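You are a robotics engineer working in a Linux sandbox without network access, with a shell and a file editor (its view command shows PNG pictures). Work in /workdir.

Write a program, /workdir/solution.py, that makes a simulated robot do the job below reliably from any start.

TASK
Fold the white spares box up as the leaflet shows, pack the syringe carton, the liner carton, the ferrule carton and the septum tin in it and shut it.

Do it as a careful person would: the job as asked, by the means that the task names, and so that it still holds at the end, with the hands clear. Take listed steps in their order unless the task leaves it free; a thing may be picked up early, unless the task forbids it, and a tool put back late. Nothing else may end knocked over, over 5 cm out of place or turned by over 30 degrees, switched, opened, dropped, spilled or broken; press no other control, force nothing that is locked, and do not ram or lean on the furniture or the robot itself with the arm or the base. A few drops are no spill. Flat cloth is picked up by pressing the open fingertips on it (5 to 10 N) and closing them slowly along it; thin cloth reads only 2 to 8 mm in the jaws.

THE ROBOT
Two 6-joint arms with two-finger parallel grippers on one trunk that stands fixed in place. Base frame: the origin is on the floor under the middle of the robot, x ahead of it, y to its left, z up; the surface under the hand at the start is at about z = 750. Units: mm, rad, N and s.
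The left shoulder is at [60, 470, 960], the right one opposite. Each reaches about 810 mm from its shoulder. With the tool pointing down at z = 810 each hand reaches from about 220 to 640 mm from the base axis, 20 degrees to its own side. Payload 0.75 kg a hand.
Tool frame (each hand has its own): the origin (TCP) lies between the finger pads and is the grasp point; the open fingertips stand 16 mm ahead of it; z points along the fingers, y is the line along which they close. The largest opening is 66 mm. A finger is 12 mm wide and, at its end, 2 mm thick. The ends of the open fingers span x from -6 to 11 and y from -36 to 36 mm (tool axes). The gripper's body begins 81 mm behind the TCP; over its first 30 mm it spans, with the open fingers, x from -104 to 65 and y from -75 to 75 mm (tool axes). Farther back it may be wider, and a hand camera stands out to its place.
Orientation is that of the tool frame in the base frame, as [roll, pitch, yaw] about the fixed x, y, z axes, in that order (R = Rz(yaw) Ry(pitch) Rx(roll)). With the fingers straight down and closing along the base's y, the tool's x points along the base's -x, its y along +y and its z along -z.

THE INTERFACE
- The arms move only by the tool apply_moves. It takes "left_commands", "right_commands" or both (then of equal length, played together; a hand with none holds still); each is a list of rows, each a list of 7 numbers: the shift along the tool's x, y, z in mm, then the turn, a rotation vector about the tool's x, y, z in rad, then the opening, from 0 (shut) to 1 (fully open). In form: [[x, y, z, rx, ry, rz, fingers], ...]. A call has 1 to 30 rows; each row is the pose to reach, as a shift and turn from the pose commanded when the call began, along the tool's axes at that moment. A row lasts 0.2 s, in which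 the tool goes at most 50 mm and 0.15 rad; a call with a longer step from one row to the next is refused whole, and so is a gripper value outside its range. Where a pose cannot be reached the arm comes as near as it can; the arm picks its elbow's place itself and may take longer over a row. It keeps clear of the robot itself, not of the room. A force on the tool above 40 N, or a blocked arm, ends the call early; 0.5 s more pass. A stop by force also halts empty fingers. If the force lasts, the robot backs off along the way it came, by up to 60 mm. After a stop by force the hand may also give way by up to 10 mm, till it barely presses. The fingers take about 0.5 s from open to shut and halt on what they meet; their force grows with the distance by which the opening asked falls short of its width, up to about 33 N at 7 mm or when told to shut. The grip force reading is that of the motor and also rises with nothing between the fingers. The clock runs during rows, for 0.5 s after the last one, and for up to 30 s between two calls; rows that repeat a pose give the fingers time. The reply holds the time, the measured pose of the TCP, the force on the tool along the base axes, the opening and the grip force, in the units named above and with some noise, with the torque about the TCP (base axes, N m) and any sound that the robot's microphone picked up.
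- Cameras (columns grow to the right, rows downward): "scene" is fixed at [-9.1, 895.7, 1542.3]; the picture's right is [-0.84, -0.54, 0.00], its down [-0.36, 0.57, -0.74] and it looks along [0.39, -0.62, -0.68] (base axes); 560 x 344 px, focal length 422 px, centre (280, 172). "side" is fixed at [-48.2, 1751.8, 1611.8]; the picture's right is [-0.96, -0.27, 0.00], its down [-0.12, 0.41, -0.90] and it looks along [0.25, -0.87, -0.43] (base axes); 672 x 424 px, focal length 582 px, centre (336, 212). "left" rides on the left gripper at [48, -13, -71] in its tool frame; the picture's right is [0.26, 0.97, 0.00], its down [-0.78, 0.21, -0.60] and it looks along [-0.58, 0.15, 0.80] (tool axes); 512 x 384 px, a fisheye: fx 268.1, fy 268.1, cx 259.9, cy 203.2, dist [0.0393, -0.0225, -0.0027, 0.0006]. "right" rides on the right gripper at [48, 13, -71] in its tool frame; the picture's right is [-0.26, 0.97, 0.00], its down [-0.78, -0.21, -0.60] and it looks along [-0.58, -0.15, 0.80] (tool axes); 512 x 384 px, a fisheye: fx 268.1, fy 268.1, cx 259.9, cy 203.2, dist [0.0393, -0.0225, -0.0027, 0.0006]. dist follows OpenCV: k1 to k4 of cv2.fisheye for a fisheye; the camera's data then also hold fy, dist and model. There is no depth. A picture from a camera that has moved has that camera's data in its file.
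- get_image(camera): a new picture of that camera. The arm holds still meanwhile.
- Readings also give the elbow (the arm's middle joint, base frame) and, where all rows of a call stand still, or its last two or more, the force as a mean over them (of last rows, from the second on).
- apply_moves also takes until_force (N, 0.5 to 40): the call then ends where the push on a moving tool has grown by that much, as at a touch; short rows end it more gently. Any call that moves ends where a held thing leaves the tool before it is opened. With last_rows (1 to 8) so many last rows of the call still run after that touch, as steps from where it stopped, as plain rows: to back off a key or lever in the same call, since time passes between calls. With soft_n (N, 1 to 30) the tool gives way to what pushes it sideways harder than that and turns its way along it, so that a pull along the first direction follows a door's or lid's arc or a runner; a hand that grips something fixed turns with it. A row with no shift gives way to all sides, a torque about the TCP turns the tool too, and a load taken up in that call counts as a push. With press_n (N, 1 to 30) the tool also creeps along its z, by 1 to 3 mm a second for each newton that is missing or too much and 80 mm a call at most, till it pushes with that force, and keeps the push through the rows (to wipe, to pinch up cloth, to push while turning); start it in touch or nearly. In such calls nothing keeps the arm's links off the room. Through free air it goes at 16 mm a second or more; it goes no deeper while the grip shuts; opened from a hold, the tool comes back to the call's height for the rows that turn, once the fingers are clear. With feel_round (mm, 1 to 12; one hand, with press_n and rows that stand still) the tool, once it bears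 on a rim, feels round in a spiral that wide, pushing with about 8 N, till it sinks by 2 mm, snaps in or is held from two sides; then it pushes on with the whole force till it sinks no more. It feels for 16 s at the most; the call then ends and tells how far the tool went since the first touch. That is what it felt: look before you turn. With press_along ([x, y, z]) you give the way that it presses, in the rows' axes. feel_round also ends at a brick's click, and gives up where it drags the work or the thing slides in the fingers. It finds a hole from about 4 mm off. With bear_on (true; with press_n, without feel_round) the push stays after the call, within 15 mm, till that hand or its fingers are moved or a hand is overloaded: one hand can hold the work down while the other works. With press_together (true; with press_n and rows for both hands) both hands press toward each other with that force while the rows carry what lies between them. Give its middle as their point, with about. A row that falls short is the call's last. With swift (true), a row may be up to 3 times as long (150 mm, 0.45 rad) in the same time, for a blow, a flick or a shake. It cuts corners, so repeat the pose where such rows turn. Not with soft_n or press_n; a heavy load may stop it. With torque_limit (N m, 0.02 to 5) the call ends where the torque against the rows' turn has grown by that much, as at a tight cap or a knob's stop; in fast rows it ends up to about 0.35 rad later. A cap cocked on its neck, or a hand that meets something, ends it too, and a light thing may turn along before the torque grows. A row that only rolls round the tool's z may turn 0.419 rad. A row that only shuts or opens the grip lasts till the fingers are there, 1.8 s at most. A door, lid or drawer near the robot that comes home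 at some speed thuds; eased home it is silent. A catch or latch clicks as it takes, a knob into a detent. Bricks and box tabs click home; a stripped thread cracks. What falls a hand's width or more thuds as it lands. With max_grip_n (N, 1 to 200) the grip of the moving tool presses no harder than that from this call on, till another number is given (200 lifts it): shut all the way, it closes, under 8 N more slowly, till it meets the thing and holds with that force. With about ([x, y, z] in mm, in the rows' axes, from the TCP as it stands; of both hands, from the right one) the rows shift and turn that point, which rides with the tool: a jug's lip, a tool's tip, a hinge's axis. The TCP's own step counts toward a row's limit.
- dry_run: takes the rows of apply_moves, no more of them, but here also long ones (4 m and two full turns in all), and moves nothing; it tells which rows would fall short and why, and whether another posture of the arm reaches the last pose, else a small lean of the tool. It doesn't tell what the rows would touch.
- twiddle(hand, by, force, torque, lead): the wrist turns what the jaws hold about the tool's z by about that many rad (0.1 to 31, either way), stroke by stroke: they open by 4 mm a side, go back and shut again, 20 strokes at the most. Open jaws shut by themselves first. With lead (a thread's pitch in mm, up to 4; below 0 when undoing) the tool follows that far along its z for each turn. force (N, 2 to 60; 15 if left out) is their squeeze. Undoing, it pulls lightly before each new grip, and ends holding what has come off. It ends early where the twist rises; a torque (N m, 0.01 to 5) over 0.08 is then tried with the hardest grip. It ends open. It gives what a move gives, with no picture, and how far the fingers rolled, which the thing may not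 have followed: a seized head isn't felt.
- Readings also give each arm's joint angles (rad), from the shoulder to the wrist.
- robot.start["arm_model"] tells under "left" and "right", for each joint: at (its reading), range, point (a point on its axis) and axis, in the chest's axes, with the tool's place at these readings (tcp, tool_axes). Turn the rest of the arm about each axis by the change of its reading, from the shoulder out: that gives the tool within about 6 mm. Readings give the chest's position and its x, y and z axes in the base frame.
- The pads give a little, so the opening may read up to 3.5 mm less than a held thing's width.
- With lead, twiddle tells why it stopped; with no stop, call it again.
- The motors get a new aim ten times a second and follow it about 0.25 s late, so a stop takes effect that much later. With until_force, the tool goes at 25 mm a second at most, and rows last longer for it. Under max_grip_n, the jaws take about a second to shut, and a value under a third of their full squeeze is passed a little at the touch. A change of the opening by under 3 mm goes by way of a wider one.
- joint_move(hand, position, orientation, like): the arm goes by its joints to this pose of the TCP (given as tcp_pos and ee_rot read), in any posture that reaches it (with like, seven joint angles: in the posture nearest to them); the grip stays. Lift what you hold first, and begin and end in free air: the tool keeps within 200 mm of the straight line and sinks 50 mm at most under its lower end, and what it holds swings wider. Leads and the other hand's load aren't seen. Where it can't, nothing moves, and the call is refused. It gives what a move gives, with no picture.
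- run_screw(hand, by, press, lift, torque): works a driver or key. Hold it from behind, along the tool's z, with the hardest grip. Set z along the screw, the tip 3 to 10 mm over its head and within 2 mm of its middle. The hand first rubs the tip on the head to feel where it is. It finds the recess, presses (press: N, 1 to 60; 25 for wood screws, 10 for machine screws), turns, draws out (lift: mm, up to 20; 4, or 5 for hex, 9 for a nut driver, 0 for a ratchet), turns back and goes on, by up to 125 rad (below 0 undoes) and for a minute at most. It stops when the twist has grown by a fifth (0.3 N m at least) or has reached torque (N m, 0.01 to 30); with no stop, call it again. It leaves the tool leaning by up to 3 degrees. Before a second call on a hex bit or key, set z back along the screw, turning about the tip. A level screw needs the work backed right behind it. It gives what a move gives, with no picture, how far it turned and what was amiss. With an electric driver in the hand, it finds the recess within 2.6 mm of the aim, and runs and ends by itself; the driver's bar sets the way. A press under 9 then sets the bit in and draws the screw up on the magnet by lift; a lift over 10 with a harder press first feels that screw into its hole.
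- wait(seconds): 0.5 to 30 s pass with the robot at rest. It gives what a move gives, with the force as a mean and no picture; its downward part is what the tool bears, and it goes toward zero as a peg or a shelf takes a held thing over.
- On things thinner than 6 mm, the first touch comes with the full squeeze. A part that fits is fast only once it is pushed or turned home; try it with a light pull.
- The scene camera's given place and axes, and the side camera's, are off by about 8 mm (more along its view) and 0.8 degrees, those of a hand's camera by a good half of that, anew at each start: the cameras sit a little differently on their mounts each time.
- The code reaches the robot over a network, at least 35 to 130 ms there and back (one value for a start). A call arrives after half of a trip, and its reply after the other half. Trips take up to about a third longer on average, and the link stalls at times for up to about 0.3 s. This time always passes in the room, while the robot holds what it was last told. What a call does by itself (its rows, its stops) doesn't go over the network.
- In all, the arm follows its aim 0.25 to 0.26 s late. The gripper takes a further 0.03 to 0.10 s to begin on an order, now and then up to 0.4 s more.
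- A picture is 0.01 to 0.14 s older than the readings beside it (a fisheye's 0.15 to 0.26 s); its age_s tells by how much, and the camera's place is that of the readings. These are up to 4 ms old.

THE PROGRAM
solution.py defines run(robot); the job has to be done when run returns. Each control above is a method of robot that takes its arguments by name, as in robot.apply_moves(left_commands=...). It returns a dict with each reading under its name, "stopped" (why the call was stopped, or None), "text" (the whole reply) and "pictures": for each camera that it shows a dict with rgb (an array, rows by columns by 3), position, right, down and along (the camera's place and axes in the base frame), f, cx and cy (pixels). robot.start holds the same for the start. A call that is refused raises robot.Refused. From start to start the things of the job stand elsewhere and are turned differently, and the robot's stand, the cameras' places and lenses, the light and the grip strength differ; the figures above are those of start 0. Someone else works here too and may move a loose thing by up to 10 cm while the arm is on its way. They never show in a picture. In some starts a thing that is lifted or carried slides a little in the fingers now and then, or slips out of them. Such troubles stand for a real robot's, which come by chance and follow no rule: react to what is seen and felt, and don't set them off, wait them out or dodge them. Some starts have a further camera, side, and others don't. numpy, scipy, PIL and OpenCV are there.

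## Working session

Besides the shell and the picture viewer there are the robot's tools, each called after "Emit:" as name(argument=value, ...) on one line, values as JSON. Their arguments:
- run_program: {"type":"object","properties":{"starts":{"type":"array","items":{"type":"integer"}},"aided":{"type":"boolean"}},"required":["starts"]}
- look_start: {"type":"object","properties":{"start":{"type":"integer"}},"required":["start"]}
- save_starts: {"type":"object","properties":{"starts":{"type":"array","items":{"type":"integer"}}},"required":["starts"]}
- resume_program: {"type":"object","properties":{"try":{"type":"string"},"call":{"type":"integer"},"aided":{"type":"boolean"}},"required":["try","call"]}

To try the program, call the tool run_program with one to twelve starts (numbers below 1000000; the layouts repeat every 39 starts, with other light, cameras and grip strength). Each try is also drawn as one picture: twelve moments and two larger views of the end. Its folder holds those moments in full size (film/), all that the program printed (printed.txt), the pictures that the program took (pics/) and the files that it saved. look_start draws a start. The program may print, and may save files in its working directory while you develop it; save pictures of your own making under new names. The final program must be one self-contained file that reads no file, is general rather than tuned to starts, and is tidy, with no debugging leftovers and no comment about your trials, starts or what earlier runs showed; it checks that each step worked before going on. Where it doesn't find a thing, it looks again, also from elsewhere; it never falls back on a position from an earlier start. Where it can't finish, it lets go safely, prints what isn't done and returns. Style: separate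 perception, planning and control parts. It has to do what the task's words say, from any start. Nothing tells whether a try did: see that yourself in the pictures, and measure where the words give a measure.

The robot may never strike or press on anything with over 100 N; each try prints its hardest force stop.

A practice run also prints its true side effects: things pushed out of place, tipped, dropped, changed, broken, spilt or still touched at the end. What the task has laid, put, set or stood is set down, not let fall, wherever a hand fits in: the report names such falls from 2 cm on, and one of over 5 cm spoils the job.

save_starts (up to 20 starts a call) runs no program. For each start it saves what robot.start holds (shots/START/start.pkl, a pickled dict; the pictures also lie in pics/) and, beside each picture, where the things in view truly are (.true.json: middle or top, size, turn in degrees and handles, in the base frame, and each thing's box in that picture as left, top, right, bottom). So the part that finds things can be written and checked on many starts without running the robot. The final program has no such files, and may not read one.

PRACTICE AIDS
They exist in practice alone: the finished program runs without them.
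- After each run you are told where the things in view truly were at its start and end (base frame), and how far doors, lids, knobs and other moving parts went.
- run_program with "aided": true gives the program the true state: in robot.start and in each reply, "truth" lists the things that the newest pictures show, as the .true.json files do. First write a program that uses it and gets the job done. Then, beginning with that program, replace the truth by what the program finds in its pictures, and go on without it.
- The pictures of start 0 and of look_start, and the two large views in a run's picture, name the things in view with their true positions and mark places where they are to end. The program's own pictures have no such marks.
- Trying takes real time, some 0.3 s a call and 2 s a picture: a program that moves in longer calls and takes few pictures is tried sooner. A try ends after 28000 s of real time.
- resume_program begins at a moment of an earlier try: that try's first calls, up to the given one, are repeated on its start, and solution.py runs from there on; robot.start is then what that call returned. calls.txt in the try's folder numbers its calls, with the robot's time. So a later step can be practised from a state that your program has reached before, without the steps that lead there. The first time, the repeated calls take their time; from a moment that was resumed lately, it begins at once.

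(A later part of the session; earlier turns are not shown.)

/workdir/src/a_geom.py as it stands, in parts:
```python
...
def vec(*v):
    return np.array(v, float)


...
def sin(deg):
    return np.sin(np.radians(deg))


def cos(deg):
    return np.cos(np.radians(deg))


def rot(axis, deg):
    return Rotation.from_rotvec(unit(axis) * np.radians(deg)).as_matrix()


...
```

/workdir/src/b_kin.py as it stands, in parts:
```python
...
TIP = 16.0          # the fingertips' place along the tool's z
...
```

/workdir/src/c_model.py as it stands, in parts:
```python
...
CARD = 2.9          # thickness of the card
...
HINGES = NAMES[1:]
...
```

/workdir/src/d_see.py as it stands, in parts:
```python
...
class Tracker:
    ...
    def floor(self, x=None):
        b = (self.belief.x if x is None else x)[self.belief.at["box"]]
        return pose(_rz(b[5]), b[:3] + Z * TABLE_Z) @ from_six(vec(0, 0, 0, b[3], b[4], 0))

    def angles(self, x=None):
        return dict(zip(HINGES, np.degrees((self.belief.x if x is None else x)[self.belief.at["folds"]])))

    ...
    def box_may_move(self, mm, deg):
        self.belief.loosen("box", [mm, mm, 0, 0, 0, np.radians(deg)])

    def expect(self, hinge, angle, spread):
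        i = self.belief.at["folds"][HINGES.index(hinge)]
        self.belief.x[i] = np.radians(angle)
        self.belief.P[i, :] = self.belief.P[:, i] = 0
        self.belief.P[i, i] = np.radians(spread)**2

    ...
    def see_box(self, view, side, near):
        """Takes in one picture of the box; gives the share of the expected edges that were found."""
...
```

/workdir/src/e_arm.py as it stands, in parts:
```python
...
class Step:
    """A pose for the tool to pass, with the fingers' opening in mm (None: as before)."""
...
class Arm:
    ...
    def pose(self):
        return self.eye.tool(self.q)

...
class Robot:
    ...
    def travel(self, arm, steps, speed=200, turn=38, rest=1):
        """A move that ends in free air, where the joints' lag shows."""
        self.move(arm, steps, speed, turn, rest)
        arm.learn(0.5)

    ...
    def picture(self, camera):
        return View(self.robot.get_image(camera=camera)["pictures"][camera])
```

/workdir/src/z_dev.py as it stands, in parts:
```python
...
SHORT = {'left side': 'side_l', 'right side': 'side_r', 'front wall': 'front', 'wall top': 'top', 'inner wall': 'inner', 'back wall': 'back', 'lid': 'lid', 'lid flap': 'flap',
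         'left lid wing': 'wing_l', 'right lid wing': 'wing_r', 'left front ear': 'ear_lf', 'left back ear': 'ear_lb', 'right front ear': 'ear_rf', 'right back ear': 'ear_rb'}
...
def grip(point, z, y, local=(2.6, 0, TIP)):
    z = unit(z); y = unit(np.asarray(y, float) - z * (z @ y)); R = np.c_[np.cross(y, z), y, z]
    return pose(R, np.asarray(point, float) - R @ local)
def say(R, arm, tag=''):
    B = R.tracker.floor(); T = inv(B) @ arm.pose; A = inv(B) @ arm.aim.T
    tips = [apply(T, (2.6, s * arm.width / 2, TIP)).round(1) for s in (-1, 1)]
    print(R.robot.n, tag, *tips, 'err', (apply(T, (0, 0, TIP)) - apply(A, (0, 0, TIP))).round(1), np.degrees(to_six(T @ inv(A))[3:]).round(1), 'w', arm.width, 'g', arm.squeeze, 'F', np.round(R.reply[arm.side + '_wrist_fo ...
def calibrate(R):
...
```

```bash
cd /workdir && cat src/d_see.py
```

```text
# =====================================================================================
# Perception: one Gaussian belief over the arms' errors, the box's place and its folds
# =====================================================================================

class Belief:
    def __init__(self):
        self.x, self.P, self.at = np.zeros(0), np.zeros((0, 0)), {}

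    def add(self, name, sigma):
        n, k = len(self.x), len(sigma)
        self.at[name] = np.arange(n, n + k)
        self.x = np.r_[self.x, np.zeros(k)]
        self.P = np.pad(self.P, (0, k))
        self.reset(name, 0.0, sigma)

    def reset(self, name, mean, sigma):
        i = self.at[name]
        self.x[i] = mean
        self.P[i, :] = self.P[:, i] = 0
        self.P[i, i] = np.square(sigma)

    def loosen(self, name, sigma):
        i = self.at[name]
        self.P[i, i] += np.square(sigma)

    def __getitem__(self, name):
        return self.x[self.at[name]]

    def sigma(self, name):
        return np.sqrt(np.diag(self.P)[self.at[name]])

    def solve(self, x, J, residual, noise, reach):
        """A robust step from x: the new mean, its covariance and the measurements' weights."""
        prior = np.linalg.inv(self.P)
        new, weight = x, np.ones(len(residual))
        for _ in range(6):
            w = weight / noise**2
            H = prior + J.T @ (J * w[:, None])
            new = x + np.linalg.solve(H, J.T @ (w * residual) - prior @ (x - self.x))
            weight = 1 / (1 + ((residual - J @ (new - x)) / reach)**2)**2
        P = np.linalg.inv(H)
        return new, (P + P.T) / 2, weight


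class HandEye:
    """How a hand and its camera truly lie, given the readings: joint offsets, sag and mount."""

    def __init__(self, belief, chain, side):
        self.belief, self.chain, self.side = belief, chain, side
        s = 1 if side == "left" else -1
        axes = [[s * 0.2568, -0.7751, -0.5773], [0.9665, s * 0.206, s * 0.1532], [0, -0.5973, 0.802]]
        self.mount = pose(Rotation.from_matrix(axes).as_matrix(), (48.1, -s * 12.85, -71.1))
        belief.add(side + " joints", [0.01, 0.012, 0.012, 0.04, 0.04, 0.04, 0.002, 0.003])
        belief.add(side + " base", [3, 3, 1.5])
        belief.add(side + " mount", [2.2, 2.2, 5, 0.005, 0.005, 0.005])

    def loads(self, q):
        """Gravity's torque (N m) on the shoulder and the elbow."""
        elbow, wrist, turns = self.chain.frames(q)
        ahead = turns[0][:, 0]
        hand = wrist + 70 * turns[5][:, 2]
        outer = 7.4 * (elbow + wrist) / 2 + 6.9 * hand
        about_elbow = (outer - 14.3 * elbow) @ ahead
        about_shoulder = about_elbow + 18.2 * (elbow - self.chain.shoulder) @ ahead
        return vec(about_shoulder, about_elbow) / 1000

    def _terms(self, q):
        """The joints' errors for each unknown."""
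        terms = np.eye(6, 8)
        terms[1, 6], terms[2, 7] = self.loads(q) - (6.0, 2.6)
        return terms

    def tool(self, q, x=None):
        """The tool's true pose at the read joints q."""
        x, at = self.belief.x if x is None else x, self.belief.at
        return pose(None, x[at[self.side + " base"]]) @ self.chain.forward(q + self._terms(q) @ x[at[self.side + " joints"]])

    def joints(self, T, near):
        """The joints that are read when the tool truly has the pose T; None out of reach."""
        q = self.chain.inverse(pose(None, -self.belief[self.side + " base"]) @ T, near)
        return None if q is None else q - self._terms(q) @ self.belief[self.side + " joints"]

    def camera(self, q, x):
        """The poses of the tool and its camera at the read joints q."""
        at = self.belief.at
        tool = self.tool(q, x) @ from_six(x[at["play"]])
        return tool, tool @ self.mount @ from_six(x[at[self.side + " mount"]])

    def twists(self, q, x):
        """For each block of unknowns the camera's twists about the base's origin."""
        tool, camera = self.camera(q, x)
        return {self.side + " joints": self.chain.jacobian(q, np.zeros(3)) @ self._terms(q),
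                self.side + " base": np.eye(6, 3), "play": own_twists(tool), self.side + " mount": own_twists(camera)}


def own_twists(T):
    """Twists about the base's origin of shifts along and turns about a frame's own axes."""
    R, p = T[:3, :3], T[:3, 3]
    return np.block([[R, np.cross(p, R.T).T], [np.zeros((3, 3)), R]])


class Marks:
    """Short pieces of the creases, slots and cut edges of the blank."""

    def __init__(self, piece=19.0):
        rows = []
        for k, (name, p) in enumerate(PANELS.items()):
            joined = [c for c in PANELS.values() if c.parent == name] + ([p] if p.parent else [])
            for a, b, n in zip(p.outline, np.roll(p.outline, -1, 0), p.normals):
                crease = next((c for c in joined if max(abs((e - c.hinge[:2]) @ c.outward[:2]) for e in (a, b)) < 0.1), None)
                length = np.linalg.norm(b - a)
                if (crease is None or crease is p) and length > 12:
                    cuts = np.linspace(2 / length, 1 - 2 / length, max(1, round(length / piece)) + 1)
                    rows += [(k, crease is p, *(a + (b - a) * s), *(a + (b - a) * t), *n) for s, t in zip(cuts, cuts[1:])]
        rows = np.array(rows, float)
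        self.panel, self.crease = rows[:, 0].astype(int), rows[:, 1] > 0
        self.a, self.b, self.normal = (np.c_[rows[:, i:i + 2], np.zeros(len(rows))] for i in (2, 4, 6))
        self.parent = np.array([NAMES.index(PANELS[NAMES[k]].parent or "floor") for k in self.panel])
        self.carried = np.array([[carried_by(h, NAMES[k]) for h in HINGES] for k in self.panel])

    def seen_from(self, poses, eye):
        """Ends of every piece as it shows from a point, the width of its dark line (0: a plain edge)
        and whether the other panels leave it in sight."""
        stack = np.array([poses[n] for n in NAMES])
        R, origin = stack[self.panel, :3, :3], stack[self.panel, :3, 3]
        a, b, out = (np.einsum("nij,nj->ni", R, v) for v in (self.a + Z * CARD / 2, self.b + Z * CARD / 2, self.normal))
        a, b = a + origin, b + origin
        to_eye = eye - (a + b) / 2
        to_eye /= np.linalg.norm(to_eye, axis=1)[:, None]
        own, other = R[:, :, 2], stack[self.parent, :3, 2]
        faces, other_faces, cut_faces = ((v * to_eye).sum(1) for v in (own, other, out))
        inside = self.crease & (faces > 0) & (other_faces > 0)
        outside = self.crease & (faces <= 0) & (other_faces <= 0)
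        dark_cut = ~self.crease & (cut_faces > 0.35)
        middle = (own + other) / np.maximum(1 + (own * other).sum(1), 0.5)[:, None]
        rim = np.cross(b - a, to_eye)
        rim *= (np.sign((rim * out).sum(1)) / np.linalg.norm(rim, axis=1))[:, None]
        shift = np.where(self.crease[:, None], rim, own * np.sign(faces)[:, None])
        shift[inside], shift[outside], shift[dark_cut] = middle[inside], -0.8 * middle[outside], 0
        a, b = a + shift * CARD / 2, b + shift * CARD / 2
        width = np.where(inside, 5.0, np.where(dark_cut, CARD * cut_faces, 0.0))
        grazing = (np.abs(faces) < 0.12) | (outside & ((own * other).sum(1) > 0.9))
        return a, b, width, ~(hidden(a, eye, poses) | hidden(b, eye, poses) | grazing)


def hidden(points, eye, poses, margin=1.5):
    """Which points have a panel between them and the eye."""
    covered = np.zeros(len(points), bool)
    distance = np.linalg.norm(points - eye, axis=1)
    for name, panel in PANELS.items():
        back = inv(poses[name] @ pose(None, Z * CARD / 2))
        p, e = apply(back, points), apply(back, eye)
        share = p[:, 2] / (p[:, 2] - e[2] + 1e-9)
        hit = p + share[:, None] * (e - p)
        covered |= (share * distance > 3) & (share < 1) & (np.abs(p[:, 2]) > 0.4) & (panel.outside(hit[:, :2]) < margin)
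    return covered


class EdgeImage:
    """Responses of a picture to dark lines and plain edges, across given pieces of line."""

    STEP = 0.5

    def __init__(self, view):
        self.view = view
        rgb = view.rgb.astype(np.float32)
        self.log = np.log(rgb + 8)
        bright = np.percentile(rgb.max(2), 85)
        dark = ndimage.binary_opening(rgb.max(2) < 0.36 * bright, iterations=3)
        clear = ~ndimage.binary_dilation(dark, iterations=4)
        clear[:3], clear[-3:], clear[:, :3], clear[:, -3:] = False, False, False, False
        self.clear = clear.astype(np.float32)

    def respond(self, line, normal, width, reach):
        """line: pixels along each piece. Gives the offsets and the response at each of them."""
        pad = 20
        offsets = np.arange(-np.ceil(reach / self.STEP) - pad, np.ceil(reach / self.STEP) + pad + 1) * self.STEP
        px = line[:, :, None, :] + offsets[None, None, :, None] * normal[:, None, None, :]
        strips = self.view.sample(self.log, px)
        profile = 0.5 * (strips.mean(1) + np.median(strips, 1))
        grey = profile.mean(2)
        tint = profile - grey[..., None]
        response = np.zeros(grey.shape)
        scale = np.where(width > 0, np.clip(np.round(0.8 * width) / 2, 1.0, 4.0), 0.0)
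        for s in np.unique(scale):
            k, sigma = scale == s, max(s, 1.0) / self.STEP
            if s > 0:
                response[k] = 2.5 * sigma**2 * ndimage.gaussian_filter1d(grey[k], sigma, 1, order=2)
            else:
                slope, hue = (ndimage.gaussian_filter1d(v[k], sigma, 1, order=1) for v in (grey, tint))
                response[k] = 2.0 * sigma * np.sqrt(slope**2 + 4 * (hue**2).sum(2))
        response *= self.view.sample(self.clear, px).min(1) > 0.99
        return offsets[pad:-pad], response[:, pad:-pad]


def best_peaks(offsets, response, spread, floor):
    """For each row the likeliest peak, given how far from zero it may lie: offset and height."""
    left, here, right = response[:, :-2], response[:, 1:-1], response[:, 2:]
    peak = (here > left) & (here >= right) & (here > floor) & (left > 0) & (right > 0)
    score = peak * np.sqrt(np.clip(here, 0, 8 * floor)) * np.exp(-0.5 * (offsets[1:-1] / spread[:, None])**2)
    rows, k = np.arange(len(score)), score.argmax(1)
    a, b, c = left[rows, k], here[rows, k], right[rows, k]
    fine = 0.5 * (a - c) / np.minimum(a - 2 * b + c, -1e-9)
    found = score[rows, k] > 0.01 * np.sqrt(floor)
    return np.where(found, offsets[k + 1] + fine * (offsets[1] - offsets[0]), 0.0), b * found


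class Tracker:
    """Fits the jointed model of the box and the fingers' outline to the hand cameras' pictures."""

    PLAY = [0.3, 0.3, 0.3, 0.002, 0.002, 0.002]

    def __init__(self, chains):
        self.belief = Belief()
        self.eyes = {side: HandEye(self.belief, chain, side) for side, chain in chains.items()}
        self.belief.add("play", self.PLAY)
        self.belief.add("box", [1, 1, 1, 1, 1, 1])
        self.belief.add("folds", np.full(len(HINGES), 1e-3))
        self.marks = Marks()
        self.used = None

    # ---- state

    def floor(self, x=None):
        b = (self.belief.x if x is None else x)[self.belief.at["box"]]
        return pose(_rz(b[5]), b[:3] + Z * TABLE_Z) @ from_six(vec(0, 0, 0, b[3], b[4], 0))

    def angles(self, x=None):
        return dict(zip(HINGES, np.degrees((self.belief.x if x is None else x)[self.belief.at["folds"]])))

    def poses(self, x=None):
        return panel_poses(self.floor(x), self.angles(x))

    def place_box(self, x, y, yaw, mm, deg):
        self.belief.reset("box", [x, y, 0, 0, 0, np.radians(yaw)], [mm, mm, 0.7, 1e-3, 1e-3, np.radians(deg)])

    def box_may_move(self, mm, deg):
        self.belief.loosen("box", [mm, mm, 0, 0, 0, np.radians(deg)])

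    def expect(self, hinge, angle, spread):
        i = self.belief.at["folds"][HINGES.index(hinge)]
        self.belief.x[i] = np.radians(angle)
        self.belief.P[i, :] = self.belief.P[:, i] = 0
        self.belief.P[i, i] = np.radians(spread)**2

    # ---- measurements

    def _joints(self, view, side, near):
        eye = self.eyes[side]
        return eye.chain.inverse(view.T @ inv(eye.mount), near)

    def _slopes(self, view, camera, points, normal):
        """Change of each point's pixel, along its normal, for a twist of the point (n x 6)."""
        base = view.project(points, camera)
        g = np.stack([((view.project(points + 0.01 * e, camera) - base) * normal).sum(1) for e in (X, Y, Z)], 1) / 0.01
        return np.c_[g, np.cross(points, g)]

    def _predict(self, view, side, q, x):
        """The pieces in sight: pixels along them, normals, dark widths, pixels per mm and the Jacobian."""
        eye, at, m = self.eyes[side], self.belief.at, self.marks
        camera, poses = eye.camera(q, x)[1], self.poses(x)
        a, b, width, visible = m.seen_from(poses, camera[:3, 3])
        line = view.project(a[:, None] + (b - a)[:, None] * np.linspace(0.03, 0.97, 9)[None, :, None], camera)
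        along = line[:, -1] - line[:, 0]
        length = np.linalg.norm(along, axis=1) + 1e-9
        normal = np.c_[-along[:, 1], along[:, 0]] / length[:, None]
        centre = line[:, 4]
        visible &= (length > 6) & (line.min((1, 2)) > 0) & (centre[:, 0] < view.width) & (centre[:, 1] < view.height)
        slopes = self._slopes(view, camera, (a + b) / 2, normal)
        zoom = np.linalg.norm(slopes[:, :3], axis=1)
        apart = centre[None] - centre[:, None]
        across, lengthwise = (np.abs((apart * v[:, None]).sum(2)) for v in (normal, along / length[:, None]))
        rival = (np.abs(normal @ normal.T) > 0.95) & (lengthwise < 0.55 * length[:, None]) & visible[None]
        rival &= across < np.maximum(3.5, 1.6 * width * zoom)[:, None]
        np.fill_diagonal(rival, False)
        visible &= ~rival.any(1)
        J = np.zeros((len(a), len(x)))
        for block, twists in eye.twists(q, x).items():
            J[:, at[block]] = -slopes @ twists
        box = own_twists(poses["floor"])
        box[:3, :3] = np.eye(3)
        J[:, at["box"]] = slopes @ box
        for k, name in enumerate(HINGES):
            axis, point = poses[name][:3, :3] @ PANELS[name].axis, apply(poses[name], PANELS[name].hinge)
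            J[:, at["folds"][k]] = m.carried[:, k] * (slopes @ np.r_[np.cross(point, axis), axis])
        k = np.flatnonzero(visible)
        return k, line[k], normal[k], width[k] * zoom[k], zoom[k], J[k]

    def see_box(self, view, side, near):
        """Takes in one picture of the box; gives the share of the expected edges that were found."""
        belief = self.belief
        belief.reset("play", 0.0, self.PLAY)
        image, q = EdgeImage(view), self._joints(view, side, near)
        x, P, share = belief.x.copy(), belief.P, 0.0
        for doubt in (1, 0.6, 0.35, 0.2, 0.1, 0.04, 0):
            k, line, normal, width, zoom, J = self._predict(view, side, q, x)
            clear = view.sample(image.clear, line).min(1) > 0.99
            if clear.sum() < 6:
                return 0.0
            noise = np.hypot(np.where(width > 0, 0.5, 0.7), 0.45 * zoom)
            before, now = (np.sqrt(((J @ C) * J).sum(1)) for C in (belief.P, P))
            spread = np.minimum(np.sqrt((doubt * before)**2 + now**2 + noise**2), 20)
            offsets, response = image.respond(line, normal, width, 3 * spread.max())
            offset, height = best_peaks(offsets, response, 1.3 * spread, 0.018)
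            ok = clear & (height > 0)
            reach = 2.5 * np.hypot(noise, 0.4 * doubt * before)
            trust = noise * np.sqrt(1 + 0.03 / np.maximum(height, 1e-3)) * (1 + 2 * doubt)
            x, P, weight = belief.solve(x, J[ok], offset[ok], trust[ok], reach[ok])
            share = (weight > 0.5).sum() / clear.sum()
        belief.x, belief.P = x, P
        self.used = (k[ok], line[ok], normal[ok], offset[ok], weight, line[clear & ~ok])
        return share

    def see_fingers(self, view, side, opening):
        """Finds how the camera sits on its mount from the outline of the open fingers."""
        belief, eye = self.belief, self.eyes[side]
        at = belief.at[side + " mount"]
        grey = view.rgb.astype(np.float32).mean(2)
        x, P, good = belief.x.copy(), belief.P, 0
        for spread in (9, 5, 2.5, 1.2, 0.8):
            camera = eye.mount @ from_six(x[at])
            ends, centres = [], []
            for s in (-1, 1):
                corners = finger_corners(opening, s)
                seen = apply(inv(camera), corners)
                hull = cv2.convexHull((seen[:, :2] / seen[:, 2:]).astype(np.float32), returnPoints=False).ravel()
                for i, j in zip(hull, np.roll(hull, 1)):
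                    if abs(i - j) == 4 or (abs(i - j) == 2 and max(i, j) < 4):
                        for t in np.linspace(0.1, 0.9, 6) if abs(i - j) == 4 else (0.3, 0.5, 0.7):
                            ends.append([corners[i] + (corners[j] - corners[i]) * (t + d) for d in (-0.03, 0, 0.03)])
                            centres.append(corners.mean(0))
            ends = np.array(ends)
            line = view.project(ends, camera)
            normal = (line[:, 2] - line[:, 0]) @ [[0, 1], [-1, 0]]
            normal *= (np.sign(((line[:, 1] - view.project(centres, camera)) * normal).sum(1))
                       / np.linalg.norm(normal, axis=1))[:, None]
            offsets = np.arange(-3 * spread - 3, 3 * spread + 3.1, 0.25)
            profile = view.sample(grey, line[:, :, None] + offsets[None, None, :, None] * normal[:, None, None]).mean(1)
            response = ndimage.gaussian_filter1d(profile, 3, 1, order=1) * (np.roll(profile, 10, 1) < 75)
            offset, height = best_peaks(offsets, response, np.full(len(line), 1.5 * spread), 3.0)
            ok = height > 0
            J = np.zeros((len(line), len(x)))
            J[:, at] = -self._slopes(view, camera, ends[:, 1], normal) @ own_twists(camera)
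            x, P, weight = belief.solve(x, J[ok], offset[ok], np.full(ok.sum(), 0.3 + 0.1 * spread), 1.2 * spread)
            good = (weight > 0.6).sum() / len(line)
        if good > 0.7:
            belief.x, belief.P = x, P
        return good > 0.7

    def find_blank(self, view, side, near):
        """Searches a picture for the creases of the flat blank; gives how clearly they stand out."""
        camera = self.eyes[side].camera(self._joints(view, side, near), self.belief.x)[1]
        cell, corner = 2.0, vec(0, -300)
        grid = np.stack(np.meshgrid(np.arange(420), np.arange(580), indexing="ij"), -1) * cell + corner
        px = view.project(np.dstack([grid, np.full(grid.shape[:2], TABLE_Z + CARD)]), camera)
        image = EdgeImage(view)
        grey, clear = view.sample(image.log.mean(2), px), view.sample(image.clear, px) > 0.99
        rough = ndimage.uniform_filter(np.abs(grey - ndimage.gaussian_filter(grey, 3)), 11)
        best = (-np.inf,)
        pieces = [(a[:2], b[:2]) for a, b, c in zip(self.marks.a, self.marks.b, self.marks.crease) if c]
        for yaw in np.arange(-45, 60, 1.5):
            turn = rot(Z, yaw)[:2, :2]
            level = cv2.getRotationMatrix2D((290, 210), -yaw, 1.0)
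            score = 0
            g, ok = (cv2.warpAffine(v.astype(np.float32), level, (580, 420), borderValue=0) for v in (grey, clear & (rough < 0.06)))
            for axis in (0, 1):
                sigma = [5.0, 5.0]
                sigma[axis] = 1.5
                ridge = np.clip(ndimage.gaussian_filter(g, sigma, order=[2 * (axis == 0), 2 * (axis == 1)]), -0.006, 0.006)
                ridge = ndimage.maximum_filter1d(ridge * ndimage.minimum_filter(ok > 0.99, 7), 3, axis)
                template = np.zeros((151, 341), np.float32)
                for a, b in pieces:
                    if abs(a[axis] - b[axis]) < 1:
                        cv2.line(template, *[tuple(np.round(e[::-1] / cell + (170, 75)).astype(int)) for e in (a, b)], 1.0)
                score = score + cv2.filter2D(ridge.astype(np.float32), -1, template, borderType=cv2.BORDER_CONSTANT)
            i, j = np.unravel_index(score.argmax(), score.shape)
            place = corner + cell * (vec(210, 290) + turn @ (vec(i, j) - (210, 290)))
            best = max(best, (float(score[i, j]), *place, yaw))
        self.place_box(*best[1:], 4.0, 1.5)
        return best[0]
```

```bash
cd /workdir && cat src/e_arm.py src/z_dev.py exp/e3.py dev.py mk
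```

```text
# =====================================================================================
# Control: true poses become rows, with the joints' lag and the wanted push allowed for
# =====================================================================================

class Trouble(Exception):
    """A step that cannot go on as planned."""


class Step:
    """A pose for the tool to pass, with the fingers' opening in mm (None: as before)."""

    def __init__(self, T, opening=None):
        self.T, self.opening = T, opening


class Arm:
    """One arm. Friction keeps each joint short of its command, by an amount that is learnt on the way."""

    def __init__(self, start, side, chain, eye):
        self.side, self.chain, self.eye = side, chain, eye
        self.read(start)
        self.command = chain.forward(self.q)
        self.aim = Step(self.pose, FULL_OPENING)
        self.q_aim, self.way, self.learnt = self.q.copy(), np.zeros(6), np.zeros((2, 6))

    def read(self, reply):
        T = pose(Rotation.from_euler("xyz", reply[self.side + "_ee_rot"]).as_matrix(), reply[self.side + "_tcp_pos"])
        rough = np.array(reply[self.side + "_joint angles"])[Chain.USED]
        fine = self.chain.inverse(T, rough)
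        self.q = fine if fine is not None and np.abs(fine - rough).max() < 0.02 else rough
        self.width = reply[self.side + "_grip_width"]
        self.squeeze = reply[self.side + "_gripper_force"]

    @property
    def pose(self):
        return self.eye.tool(self.q)

    def _shares(self):
        return np.array([1 + self.way, 1 - self.way]) / 2

    def lag(self, q):
        """By how much (rad) each joint stays off its command, for the way in which it last moved."""
        weight = self.eye.loads(q)[0]
        usual = np.array([[-2.5, 4, -6, -3, 0, -3], [2.2, 6.5 * weight, 8, 3, 6, 3]]) / 1000
        return ((usual + self.learnt) * self._shares()).sum(0)

    def learn(self, gain):
        self.learnt += gain * self._shares() * np.clip(self.q - self.q_aim, -0.015, 0.015)

    def sample(self, steps, speed, turn):
        """Steps for single rows, at speed mm and turn degrees a second at the most."""
        rows, last = [], self.aim
        for step in steps:
            opening = last.opening if step.opening is None else step.opening
            move = to_six(inv(last.T) @ step.T)
            seconds = max(np.linalg.norm(move[:3]) / speed, np.degrees(np.linalg.norm(move[3:])) / turn)
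            n = max(1, int(np.ceil(seconds / 0.2 - 1e-6)))
            rows += [Step(blend(last.T, step.T, t), last.opening + t * (opening - last.opening))
                     for t in np.arange(1, n + 1) / n]
            last = rows[-1]
        return rows

    def commands(self, steps):
        """The poses to command and the openings, one for each step."""
        planned, q = [], self.q_aim
        for step in steps:
            q = self.eye.joints(step.T, q)
            if self.chain.margin(q) < 0.01:
                raise Trouble(f"the {self.side} arm cannot reach {step.T[:3, 3].round()}")
            planned.append(q)
        out = []
        for step, q in zip(steps, planned):
            self.way = np.clip(self.way + (q - self.q_aim) / 0.0015, -1, 1)
            out.append((self.chain.forward(q - self.lag(q)), step.opening))
            self.q_aim, self.aim = q, step
        return out


class Robot:
    """Both arms and their cameras."""

    def __init__(self, robot):
        self.robot = robot
        chains = {side: Chain(robot.start, side) for side in ("left", "right")}
        self.tracker = Tracker(chains)
        self.arms = {side: Arm(robot.start, side, chains[side], self.tracker.eyes[side]) for side in chains}
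        self.left, self.right = self.arms["left"], self.arms["right"]
        self.reply = robot.start

    def _took(self, reply):
        self.reply = reply
        for arm in self.arms.values():
            arm.read(reply)

    def _play(self, plans, **options):
        """Sends each arm's commanded poses, in calls of at most 30 rows."""
        length = max(len(p) for p in plans.values())
        plans = {arm: p + p[-1:] * (length - len(p)) for arm, p in plans.items()}
        rows = {arm: [] for arm in plans}
        for k in range(length):
            before = {arm: (p[k - 1] if k else (arm.command, p[0][1])) for arm, p in plans.items()}
            moves = [to_six(inv(before[arm][0]) @ p[k][0]) for arm, p in plans.items()]
            n = int(max(max(np.linalg.norm(m[:3]) / 46, np.linalg.norm(m[3:]) / 0.14) for m in moves)) + 1
            for arm, p in plans.items():
                rows[arm] += [(blend(before[arm][0], p[k][0], t), p[k][1]) for t in np.arange(1, n + 1) / n]
        total = len(next(iter(rows.values())))
        for part in np.array_split(np.arange(total), -(-total // 30)):
            call = {arm.side + "_commands": [[*map(float, to_six(inv(arm.command) @ r[k][0])),
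                                              float(np.clip(r[k][1] / FULL_OPENING, 0, 1))] for k in part]
                    for arm, r in rows.items()}
            self._took(self.robot.apply_moves(**call, **options))
            for arm, r in rows.items():
                arm.command = r[part[-1]][0]
            if self.reply["stopped"]:
                for arm in rows:
                    arm.command, arm.q_aim, arm.aim = arm.chain.forward(arm.q), arm.q, Step(arm.pose, arm.aim.opening)
                raise Trouble(self.reply["stopped"])

    def move(self, arm, steps, speed=150, turn=35, rest=0, **options):
        self.move_both({arm: steps}, speed, turn, rest, **options)

    def move_both(self, paths, speed=150, turn=35, rest=0, **options):
        plans = {}
        for arm, steps in paths.items():
            rows = arm.sample(steps, speed, turn)
            plans[arm] = arm.commands(rows + rows[-1:] * rest)
        self._play(plans, **options)

    def travel(self, arm, steps, speed=200, turn=38, rest=1):
        """A move that ends in free air, where the joints' lag shows."""
        self.move(arm, steps, speed, turn, rest)
        arm.learn(0.5)

    def jump(self, arm, T):
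        """Goes to a pose by the joints, which also makes the commanded pose known."""
        q = arm.eye.joints(T, arm.q)
        arm.command = arm.chain.forward(q)
        self._took(self.robot.joint_move(hand=arm.side, position=arm.command[:3, 3].tolist(),
                                         orientation=Rotation.from_matrix(arm.command[:3, :3]).as_euler("xyz").tolist(),
                                         like=np.insert(q, 2, 0.0).tolist()))
        arm.q_aim, arm.aim = q, Step(T, arm.aim.opening)

    def picture(self, camera):
        return View(self.robot.get_image(camera=camera)["pictures"][camera])


import pickle, time, sys
np.set_printoptions(suppress=True, linewidth=200)
class Logged:
    def __init__(s, robot):
        s._r = robot; s.start = robot.start; s.Refused = robot.Refused; s.log = [('start', {}, robot.start)]; s.truth = {}; s.n = 0
        s.take(robot.start)
    def take(s, r):
        for t in r.get('truth') or []:
            s.truth[t['name'].replace('white spares box', 'box').replace('box ', '')] = (s.n, t)
    def __getattr__(s, k):
        f = getattr(s._r, k)
        def g(**a):
            r = f(**a); s.n += 1; s.log.append((k, a, r)); s.take(r); return r
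        return g
    def save(s): pickle.dump(s.log, open('log.pkl', 'wb'))
SHORT = {'left side': 'side_l', 'right side': 'side_r', 'front wall': 'front', 'wall top': 'top', 'inner wall': 'inner', 'back wall': 'back', 'lid': 'lid', 'lid flap': 'flap',
         'left lid wing': 'wing_l', 'right lid wing': 'wing_r', 'left front ear': 'ear_lf', 'left back ear': 'ear_lb', 'right front ear': 'ear_rf', 'right back ear': 'ear_rb'}
def tr_str(L):
    b = L.truth.get('box'); s = f"{b[1]['centre']} y{b[1]['yaw']:.0f} t{b[1]['tilt']}".replace('.0', '') if b and b[0] == L.n else '-'
    return s + ' ' + ' '.join(f"{SHORT[k]}={t['now']:.0f}" for k, (n, t) in L.truth.items() if k in SHORT and n == L.n and abs(t['now']) > 0.4)
def grip(point, z, y, local=(2.6, 0, TIP)):
    z = unit(z); y = unit(np.asarray(y, float) - z * (z @ y)); R = np.c_[np.cross(y, z), y, z]
    return pose(R, np.asarray(point, float) - R @ local)
def say(R, arm, tag=''):
    B = R.tracker.floor(); T = inv(B) @ arm.pose; A = inv(B) @ arm.aim.T
    tips = [apply(T, (2.6, s * arm.width / 2, TIP)).round(1) for s in (-1, 1)]
    print(R.robot.n, tag, *tips, 'err', (apply(T, (0, 0, TIP)) - apply(A, (0, 0, TIP))).round(1), np.degrees(to_six(T @ inv(A))[3:]).round(1), 'w', arm.width, 'g', arm.squeeze, 'F', np.round(R.reply[arm.side + '_wrist_force']), '|', tr_str(R.robot), *[l for l in R.reply['text'].split('\n') if 'sound' in l or 'hear' in l])
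def calibrate(R):
    tr, L = R.tracker, R.left; st = R.robot.start
    v = View(st['pictures']['left']); print('fingers', tr.see_fingers(v, 'left', L.width), tr.see_fingers(View(st['pictures']['right']), 'right', R.right.width))
    R.jump(L, grip((370, 300, 1000), (-.3, 0, -1), Y))
    R.move(L, [L.aim], rest=1)
    v = R.picture('left'); print(tr.find_blank(v, 'left', L.q)); tr.box_may_move(6, 1); print(tr.see_box(v, 'left', L.q)); tr.box_may_move(20, 3)
    for p, z, y in (((0, 60, 130), (-.4, 0, -1), Y), ((-20, 0, 90), (0, -.3, -1), (-1, 0.5, 0)), ((20, 0, 90), (0, .4, -1), X), ((0, -30, 90), (0, 0, -1), (.5, 1, 0))):
        R.travel(L, [Step(tr.floor() @ grip(p, z, y))], rest=2); print(round(tr.see_box(R.picture('left'), 'left', L.q), 2), ((L.q-L.q_aim)*1000).round(0), L.way)
    print(tr.belief['box'].round(3))
def run(robot):
    L = Logged(robot); R = Robot(L)
    try: experiment(R)
    except Trouble as e: print('TROUBLE', e)
    finally: L.save()
import os
START = int(os.getcwd().split('start')[-1].split('_')[0]) if 'start' in os.getcwd() else 0
V = START // 39
def experiment(R):
    so = sys.stdout; sys.stdout = open('more.txt', 'w', buffering=1)
    calibrate(R); tr, L = R.tracker, R.left; B = tr.floor()
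    def go(T, w=None, d=0, tag='', free=False, **k):
        (R.travel if free else R.move)(L, [Step(pose(None,-Z*d) @ B @ T, w)], **k); say(R, L, tag)
    def pinch(xin, w, roll):
        return grip((xin, 0, CARD), rot(Y, roll) @ -Z, X, (2.6, w / 2, TIP))
    d, w, r0, turn = [(5,55,-2.8,5),(7,53,-2.8,10),(5,55,-2.8,35),(5,52,-4,10),(4,46,-2.8,10),(8,49,-3.5,35)][V]
    go(pinch(-83, 66, -2.5), 66, -25, free=True)
    go(pinch(-83, 66, -2.5), 66, -10, free=True, speed=40); R.picture('left')
    go(pinch(-83, 66, r0), 66, d, rest=1, speed=20)
    go(pinch(-83, 61, r0), 61, d, rest=2)
    go(pinch(-83, 59, r0), w, d, rest=4)
    for roll in (0, 5, 12, 25) if turn < 30 else (12, 25):
        go(pinch(-83, 59, roll), w, d, rest=1, turn=turn, tag=f'roll{roll}')
    R.picture('left')
    go(pinch(-83, 59, 25), 66, d, rest=2)
    go(grip((-100, 0, 100), -Z, X), 66); R.picture('left'); say(R, L)
    R.robot.wait(seconds=10); say(R, L)
import sys,pickle,json,glob,time
for f in ('a_geom','b_kin','c_model','d_see'): exec(open(f'/workdir/src/{f}.py').read())
from PIL import Image
np.set_printoptions(suppress=True,linewidth=200)
def draw(tr,v,k=2,gain=True):
    im=cv2.resize(v.rgb,None,fx=k,fy=k,interpolation=cv2.INTER_CUBIC)
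    P=lambda p:((np.asarray(p)+.5)*k-.5).round().astype(np.int32)
    ks,line,n,off,w,miss=tr.used
    for l,nn,o,ww in zip(line,n,off,w):
        cv2.polylines(im,[P(l[2:-2])],False,(0,200,0) if ww>.5 else (255,0,0))
        if ww<=.5:cv2.line(im,tuple(P(l[4])),tuple(P(l[4]+o*nn)),(255,0,0))
    for l in miss:cv2.polylines(im,[P(l[2:-2])],False,(0,0,255))
    return im
def sheet(ims,n,path='v/a.png'):
    h=max(i.shape[0] for i in ims);w=max(i.shape[1] for i in ims)
    W=np.zeros((h*(-(-len(ims)//n)),w*n,3),np.uint8)
    for k,i in enumerate(ims):W[k//n*h:k//n*h+i.shape[0],k%n*w:k%n*w+i.shape[1]]=i
    Image.fromarray(W).save(path)
def joints(r,h):return np.array(r[h+'_joint angles'])[Chain.USED]
#!/bin/bash
cd /workdir; cat src/[a-y]_*.py src/z_dev.py exp/$1.py > solution.py; python3 -m py_compile solution.py && echo ok
```

```bash
cd /workdir && ls runs v start0 start0/pics && ls runs/007_start156 runs/007_start156/pics && cat runs/007_start156/more.txt | cut -c1-220 && cat start0/pics/000_scene.true.json 2>/dev/null | head -c 3000
```

```text
runs:
003_start0
004_start0
004_start3
004_start5
005_start0
006_start0
007_start0
007_start117
007_start156
007_start195
007_start39
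007_start78

start0:
pics

start0/pics:
000_left.json
000_left.png
000_right.json
000_right.png
000_scene.json
000_scene.png
000_side.json
000_side.png

v:
a.png
b.png
s0_left.png
s0_right.png
s0_scene.png
s0_side.png
scenes0.png
scenes1.png
runs/007_start156:
calls.txt
film
film.png
log.pkl
more.txt
pics
printed.txt
solution.py

runs/007_start156/pics:
000_left.json
000_left.png
000_right.json
000_right.png
000_scene.json
000_scene.png
000_side.json
000_side.png
003_left.json
003_left.png
006_left.json
006_left.png
008_left.json
008_left.png
011_left.json
011_left.png
013_left.json
013_left.png
017_left.json
017_left.png
027_left.json
027_left.png
030_left.json
030_left.png
fingers True True
3.6822919845581055
0.9426229508196722
0.94 [-1.  1.  2. -1.  1.  2.] [-1.  1. -1.  1. -1. -1.]
0.93 [-4.  7.  3.  7. -1. -6.] [ 1. -1.  1.  1. -1.  1.]
0.92 [ 3.  4. -3. -0. -3. -4.] [ 1. -1.  1. -1. -1. -1.]
0.85 [ 3.  3.  1. -6. -2.  4.] [-1. -1.  1.  1. -1.  1.]
[408.289 258.432  -0.09   -0.      0.      0.008]
12  [-148.6    1.7   24.2] [-82.6   1.3  27. ] err [ 0.3  1.5 -0.9] [-0.   0.1 -0.4] w 66.1 g 0.0 F [ 9. -9. -6.] | [412, 257, 751] y0 t0 
13  [-149.3    0.9   11. ] [-83.3   0.5  14.3] err [-0.4  0.7  1.2] [ 0.2 -0.4 -0.3] w 66.1 g 0.1 F [ 4. -3.  6.] | [412, 257, 751] y0 t0 
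15  [-150.1    1.     0.2] [-84.1   0.4   3.5] err [-1.2  0.7  4.5] [ 0.3 -0.  -0.5] w 66.1 g 0.0 F [ 0.  1. 26.] | [412, 257, 751] y0 t0 
16  [-147.5    0.8    0.4] [-86.9   0.4   3.2] err [-3.8  0.6  4.4] [-0.1  0.2 -0.3] w 60.6 g 0.1 F [-14.   7.  21.] | [412, 257, 751] y0 t0 
17  [-138.2   -0.8    0.4] [-89.6  -0.3   2.9] err [-1.4 -0.6  4.2] [-0.3 -0.2  0.6] w 48.6 g 8.5 F [-12.   8.  19.] | [418, 259, 751] y1 t0 side_l=0
18 roll0 [-136.8   -1.6    3. ] [-88.7  -1.1   3.5] err [-0.2 -1.4  4.4] [-0.4 -0.5  0.6] w 48.1 g 8.4 F [-10.   6.  12.] | [419, 258, 751] y1 t0 side_l=3
19 roll5 [-136.5   -1.6    7.6] [-88.6  -1.1   3.7] err [-0.1 -1.4  4.2] [-0.4 -0.4  0.6] w 48.1 g 7.9 F [-10.   6.  12.] | [419, 258, 751] y1 t0 side_l=8
20 roll12 [-135.4   -1.8   13.6] [-88.2  -1.3   4. ] err [ 0.1 -1.6  3.8] [-0.3 -0.5  0.7] w 48.1 g 8.2 F [-12.   6.  13.] | [419, 258, 751] y1 t0 side_l=15
21 roll25 [-131.7   -2.    24.7] [-87.8  -1.6   4.8] err [ 0.  -1.8  3.4] [-0.2 -0.7  0.7] w 48.1 g 7.4 F [-11.   5.  12.] | [419, 258, 751] y1 t0 side_l=27
23  [-139.5   -3.4   30.5] [-80.5  -2.7   3.6] err [-0.2 -3.   5.7] [-0.4 -0.6  0.9] w 64.9 g 0.1 F [-0. -1.  6.] | [423, 257, 751] y2 t0 side_l=8
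24  [-133.3   -1.7   99.9] [-67.3  -1.7  99.3] err [-0.3 -1.7 -0.4] [-0.3  0.5  0. ] w 66.0 g 0.0 F [10. -8. -2.] | [423, 257, 751] y2 t0 side_l=8
25  [-133.3   -1.7   99.9] [-67.3  -1.7  99.3] err [-0.3 -1.7 -0.4] [-0.3  0.5  0. ] w 66.0 g 0.0 F [10. -8. -2.] | [423, 257, 751] y2 t0 side_l=8
26  [-133.3   -1.7   99.9] [-67.3  -1.7  99.3] err [-0.3 -1.7 -0.4] [-0.3  0.5  0. ] w 66.0 g 0.0 F [10. -8. -2.] | [423, 257, 751] y2 t0 side_l=8
```

View /workdir/start0/pics/000_scene.png

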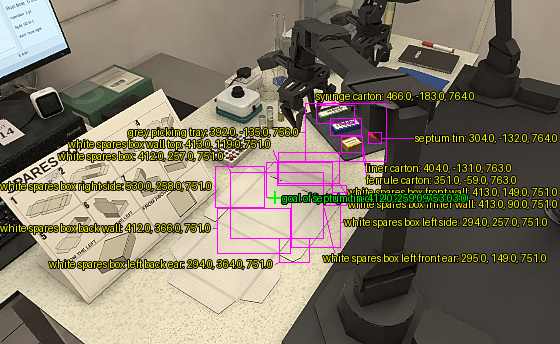

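View /workdir/runs/007_start156/film.png

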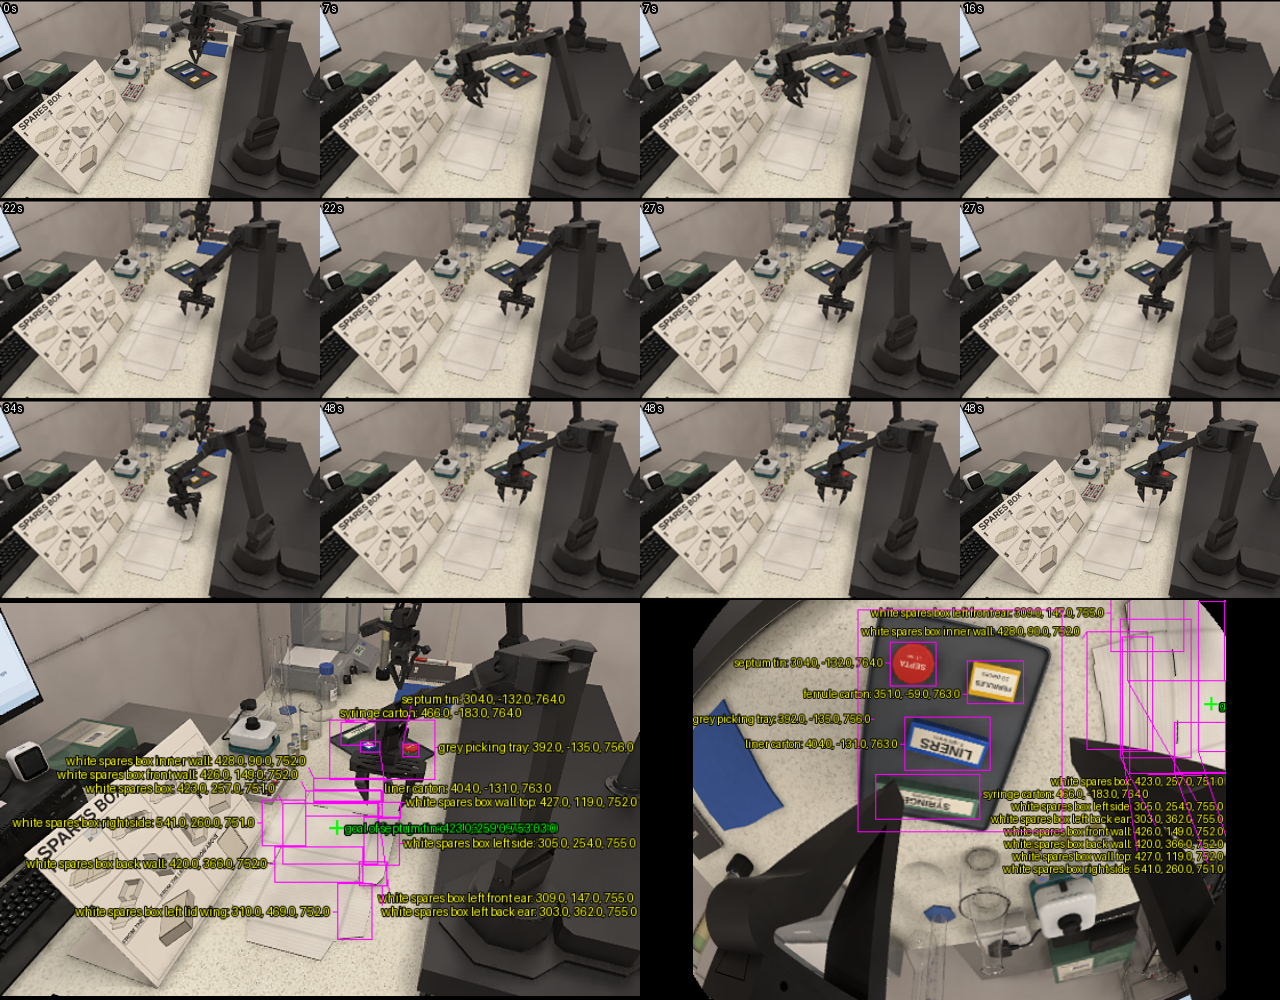

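```bash
cd /workdir && python3 -c "
import json
t=json.load(open('shots/0/pics/000_scene.true.json')) if __import__('os').path.exists('shots/0/pics/000_scene.true.json') else None
import glob;print(glob.glob('shots/0/*')+glob.glob('shots/0/*/*'))
for x in (t if isinstance(t,list) else t.get('things',t)): print(x)
" | cut -c1-400; cat runs/007_start156/printed.txt | cut -c1-300 | head -40; ls runs/007_start156/film
```

```text
['shots/0/start.pkl', 'shots/0/pics', 'shots/0/pics/000_scene.png', 'shots/0/pics/000_left.json', 'shots/0/pics/000_left.png', 'shots/0/pics/000_side.true.json', 'shots/0/pics/000_scene.json', 'shots/0/pics/000_scene.true.json', 'shots/0/pics/000_right.true.json', 'shots/0/pics/000_right.png', 'shots/0/pics/000_left.true.json', 'shots/0/pics/000_side.json', 'shots/0/pics/000_right.json', 'shots/0/
{'name': 'white spares box', 'centre': [412.0, 257.0, 751.0], 'size': [183.0, 163.0, 3.0], 'yaw': 0.0, 'tilt': 0, 'foot_top_z': [750.0, 753.0], 'box': [230, 172, 323, 238]}
{'name': 'syringe carton', 'centre': [466.0, -183.0, 764.0], 'size': [135.0, 30.0, 20.0], 'yaw': -121.0, 'tilt': 0, 'foot_top_z': [754.0, 774.0], 'box': [316, 105, 354, 123]}
{'name': 'white spares box inside', 'top': [412.0, 259.0, 753.0], 'size': [156.0, 126.0], 'yaw': 0.0}
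{'name': 'liner carton', 'centre': [404.0, -131.0, 763.0], 'size': [92.0, 36.0, 18.0], 'yaw': -126.0, 'tilt': 0, 'foot_top_z': [754.0, 772.0], 'box': [330, 118, 361, 135]}
{'name': 'ferrule carton', 'centre': [351.0, -59.0, 763.0], 'size': [50.0, 36.0, 18.0], 'yaw': -119.0, 'tilt': 0, 'foot_top_z': [754.0, 772.0], 'box': [341, 136, 362, 152]}
{'name': 'septum tin', 'centre': [304.0, -132.0, 764.0], 'size': [44.0, 44.0, 20.0], 'yaw': -123.0, 'tilt': 0, 'foot_top_z': [754.0, 774.0], 'box': [368, 132, 381, 143]}
{'name': 'grey picking tray', 'centre': [392.0, -135.0, 756.0], 'size': [190.0, 260.0, 12.0], 'yaw': -123.0, 'tilt': 0, 'foot_top_z': [750.0, 762.0], 'box': [305, 103, 386, 161]}
{'name': 'white spares box left side', 'centre': [294.0, 257.0, 751.0], 'moves': 'turns', 'axis': [0.0, 1.0, 0.0], 'pivot': [321.0, 257.0, 751.0], 'now': 0.0, 'shut_open': [90.0, 0.0], 'box': [291, 198, 340, 247]}
{'name': 'white spares box front wall', 'centre': [413.0, 149.0, 751.0], 'moves': 'turns', 'axis': [-1.0, 0.0, 0.0], 'pivot': [413.0, 176.0, 751.0], 'now': -0.0, 'shut_open': [90.0, 0.0], 'box': [266, 162, 332, 197]}
{'name': 'white spares box left front ear', 'centre': [295.0, 149.0, 751.0], 'handles': [[305.0, 127.0, 751.0]], 'moves': 'turns', 'axis': [-1.0, 0.0, 0.0], 'pivot': [294.0, 179.0, 751.0], 'now': -0.0, 'shut_open': [90.0, 0.0], 'box': [323, 185, 346, 205]}
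{'name': 'white spares box wall top', 'centre': [413.0, 119.0, 751.0], 'moves': 'turns', 'axis': [-1.0, 0.0, 0.0], 'pivot': [413.0, 123.0, 751.0], 'now': -0.0, 'shut_open': [90.0, 0.0], 'box': [277, 161, 332, 185]}
{'name': 'white spares box inner wall', 'centre': [413.0, 90.0, 751.0], 'handles': [[413.0, 72.0, 751.0]], 'moves': 'turns', 'axis': [-1.0, 0.0, 0.0], 'pivot': [413.0, 116.0, 751.0], 'now': -0.0, 'shut_open': [90.0, 0.0], 'box': [278, 152, 339, 183]}
{'name': 'white spares box back wall', 'centre': [412.0, 366.0, 751.0], 'moves': 'turns', 'axis': [1.0, 0.0, 0.0], 'pivot': [412.0, 339.0, 751.0], 'now': -0.0, 'shut_open': [90.0, 0.0], 'box': [217, 208, 290, 253]}
{'name': 'white spares box left back ear', 'centre': [294.0, 364.0, 751.0], 'handles': [[304.0, 387.0, 751.0]], 'moves': 'turns', 'axis': [1.0, 0.0, 0.0], 'pivot': [293.0, 335.0, 751.0], 'now': 0.0, 'shut_open': [90.0, 0.0], 'box': [279, 238, 309, 262]}
{'name': 'headspace cap', 'centre': [605.0, -64.0, 821.0], 'size': [21.0, 22.0, 11.0], 'yaw': -90.0, 'tilt': 0, 'foot_top_z': [815.0, 826.0]}
{'name': 'white spares box right side', 'centre': [530.0, 258.0, 751.0], 'moves': 'turns', 'axis': [0.0, -1.0, 0.0], 'pivot': [504.0, 258.0, 751.0], 'now': 0.0, 'shut_open': [90.0, 0.0], 'box': [215, 166, 264, 207]}
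00_0s.png
01_7s.png
02_7s.png
03_16s.png
04_22s.png
05_22s.png
06_27s.png
07_27s.png
08_34s.png
09_48s.png
10_48s.png
11_48s.png
```

```bash
cd /workdir && cat > exp/e4.py <<'EOF'
def experiment(R):
    sys.stdout = open('more.txt', 'w', buffering=1)
    calibrate(R); tr, L = R.tracker, R.left
    def go(T, w=None, d=0, tag='', free=False, quiet=False, **k):
        Ts = T if isinstance(T, list) else [T]
        (R.travel if free else R.move)(L, [Step(pose(None,-Z*d) @ B @ t, w) for t in Ts], **k)
        if not quiet: say(R, L, tag)
    def now(): return R.robot.truth['left side'][1]['now']
    def look(p=(-100, 0, 100)):
        R.travel(L, [Step(B @ grip(p, -Z, X), 66)]); tr.box_may_move(6, 2)
        v = R.picture('left')
        for h in HINGES:
            n = [k for k in SHORT if SHORT[k] == h][0]
            if h == 'side_l': tr.expect(h, now() + 4, 6)
        s = tr.see_box(v, 'left', L.q); say(R, L, f'LOOK {s:.2f} est {tr.angles()["side_l"]:.1f} true {now():.1f} box {tr.belief["box"].round(2)}')
        return tr.floor()
    B = tr.floor()
    def pinch(xin, w, roll):
        return grip((xin, 0, CARD), rot(Y, roll) @ -Z, X, (2.6, w / 2, TIP))
    d, w, r0 = 3.5, 46, -2.8
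    go(pinch(-86, 66, -2.5), 66, -25, free=True, quiet=True)
    go(pinch(-86, 66, -2.5), 66, -10, free=True, speed=40, quiet=True)
    go(pinch(-86, 66, r0), 66, d, rest=1, speed=20)
    go(pinch(-86, 60, r0), 60, d, rest=1, quiet=True)
    go(pinch(-86, 57, r0), w, d, rest=3)
    go([pinch(-86, 57, r) for r in (10, 20, 30, 42)], w, d, rest=1, turn=25)
    R.picture('left'); say(R, L)
    go(pinch(-86, 57, 42), 66, d - 8, rest=2)
    go(grip((-100, 0, 100), rot(Y, 30) @ -Z, X), 66, quiet=True)
    B = look()
    H = vec(-91.5, 0, CARD / 2)
    def along(th, r, tool, off=0, w=0):
        u, n = vec(-cos(th), 0, sin(th)), vec(sin(th), 0, cos(th))
        return grip(H + r * u + off * n, (cos(tool), 0, -sin(tool)), (sin(tool), 0, cos(tool)), (2.6, -w / 2, TIP))
    for A in [(60, 90, 115, 135), (135, 135), (100, 100, 100)][V]:
        a = now(); t = float(np.clip(a, 45, 135))
        if a < 40:
            lo = np.degrees(np.arcsin(2.5 / 44))
            go(along(max(lo, a - 20), 75, t, 0, 30), 30, -15, free=True, quiet=True)
            go(along(max(lo, a - 20), 70, t, 0, 30), 30, free=True, speed=60, quiet=True)
            go(along(max(lo, a - 20), 44, t, 0, 30), 30, speed=60)
            go([along(x, 44 - 0.2 * x, t, -1.5, 30) for x in np.linspace(max(lo, a - 20) + 3, 45, 4)], 30, speed=60, rest=1)
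            go(along(45, 33, t), 0, speed=40, rest=3)
        else:
            go(along(a, 90, t), 30, free=True, quiet=True)
            go(along(a, 33, t), 30, speed=60, quiet=True)
            go(along(a, 33, t), 0, rest=3)
        go([along(x, 33, x) for x in np.linspace(t, A, 8)[1:]], 0, rest=2 if V != 2 else 25, tag=f'fold {A}')
        R.picture('left'); say(R, L)
        go(along(A, 33, A), 66, rest=2)
        go(along(A, 100, A), 66, quiet=True)
        B = look()
        R.robot.wait(seconds=5); say(R, L)
EOF
./mk e4
```

```text
ok
```

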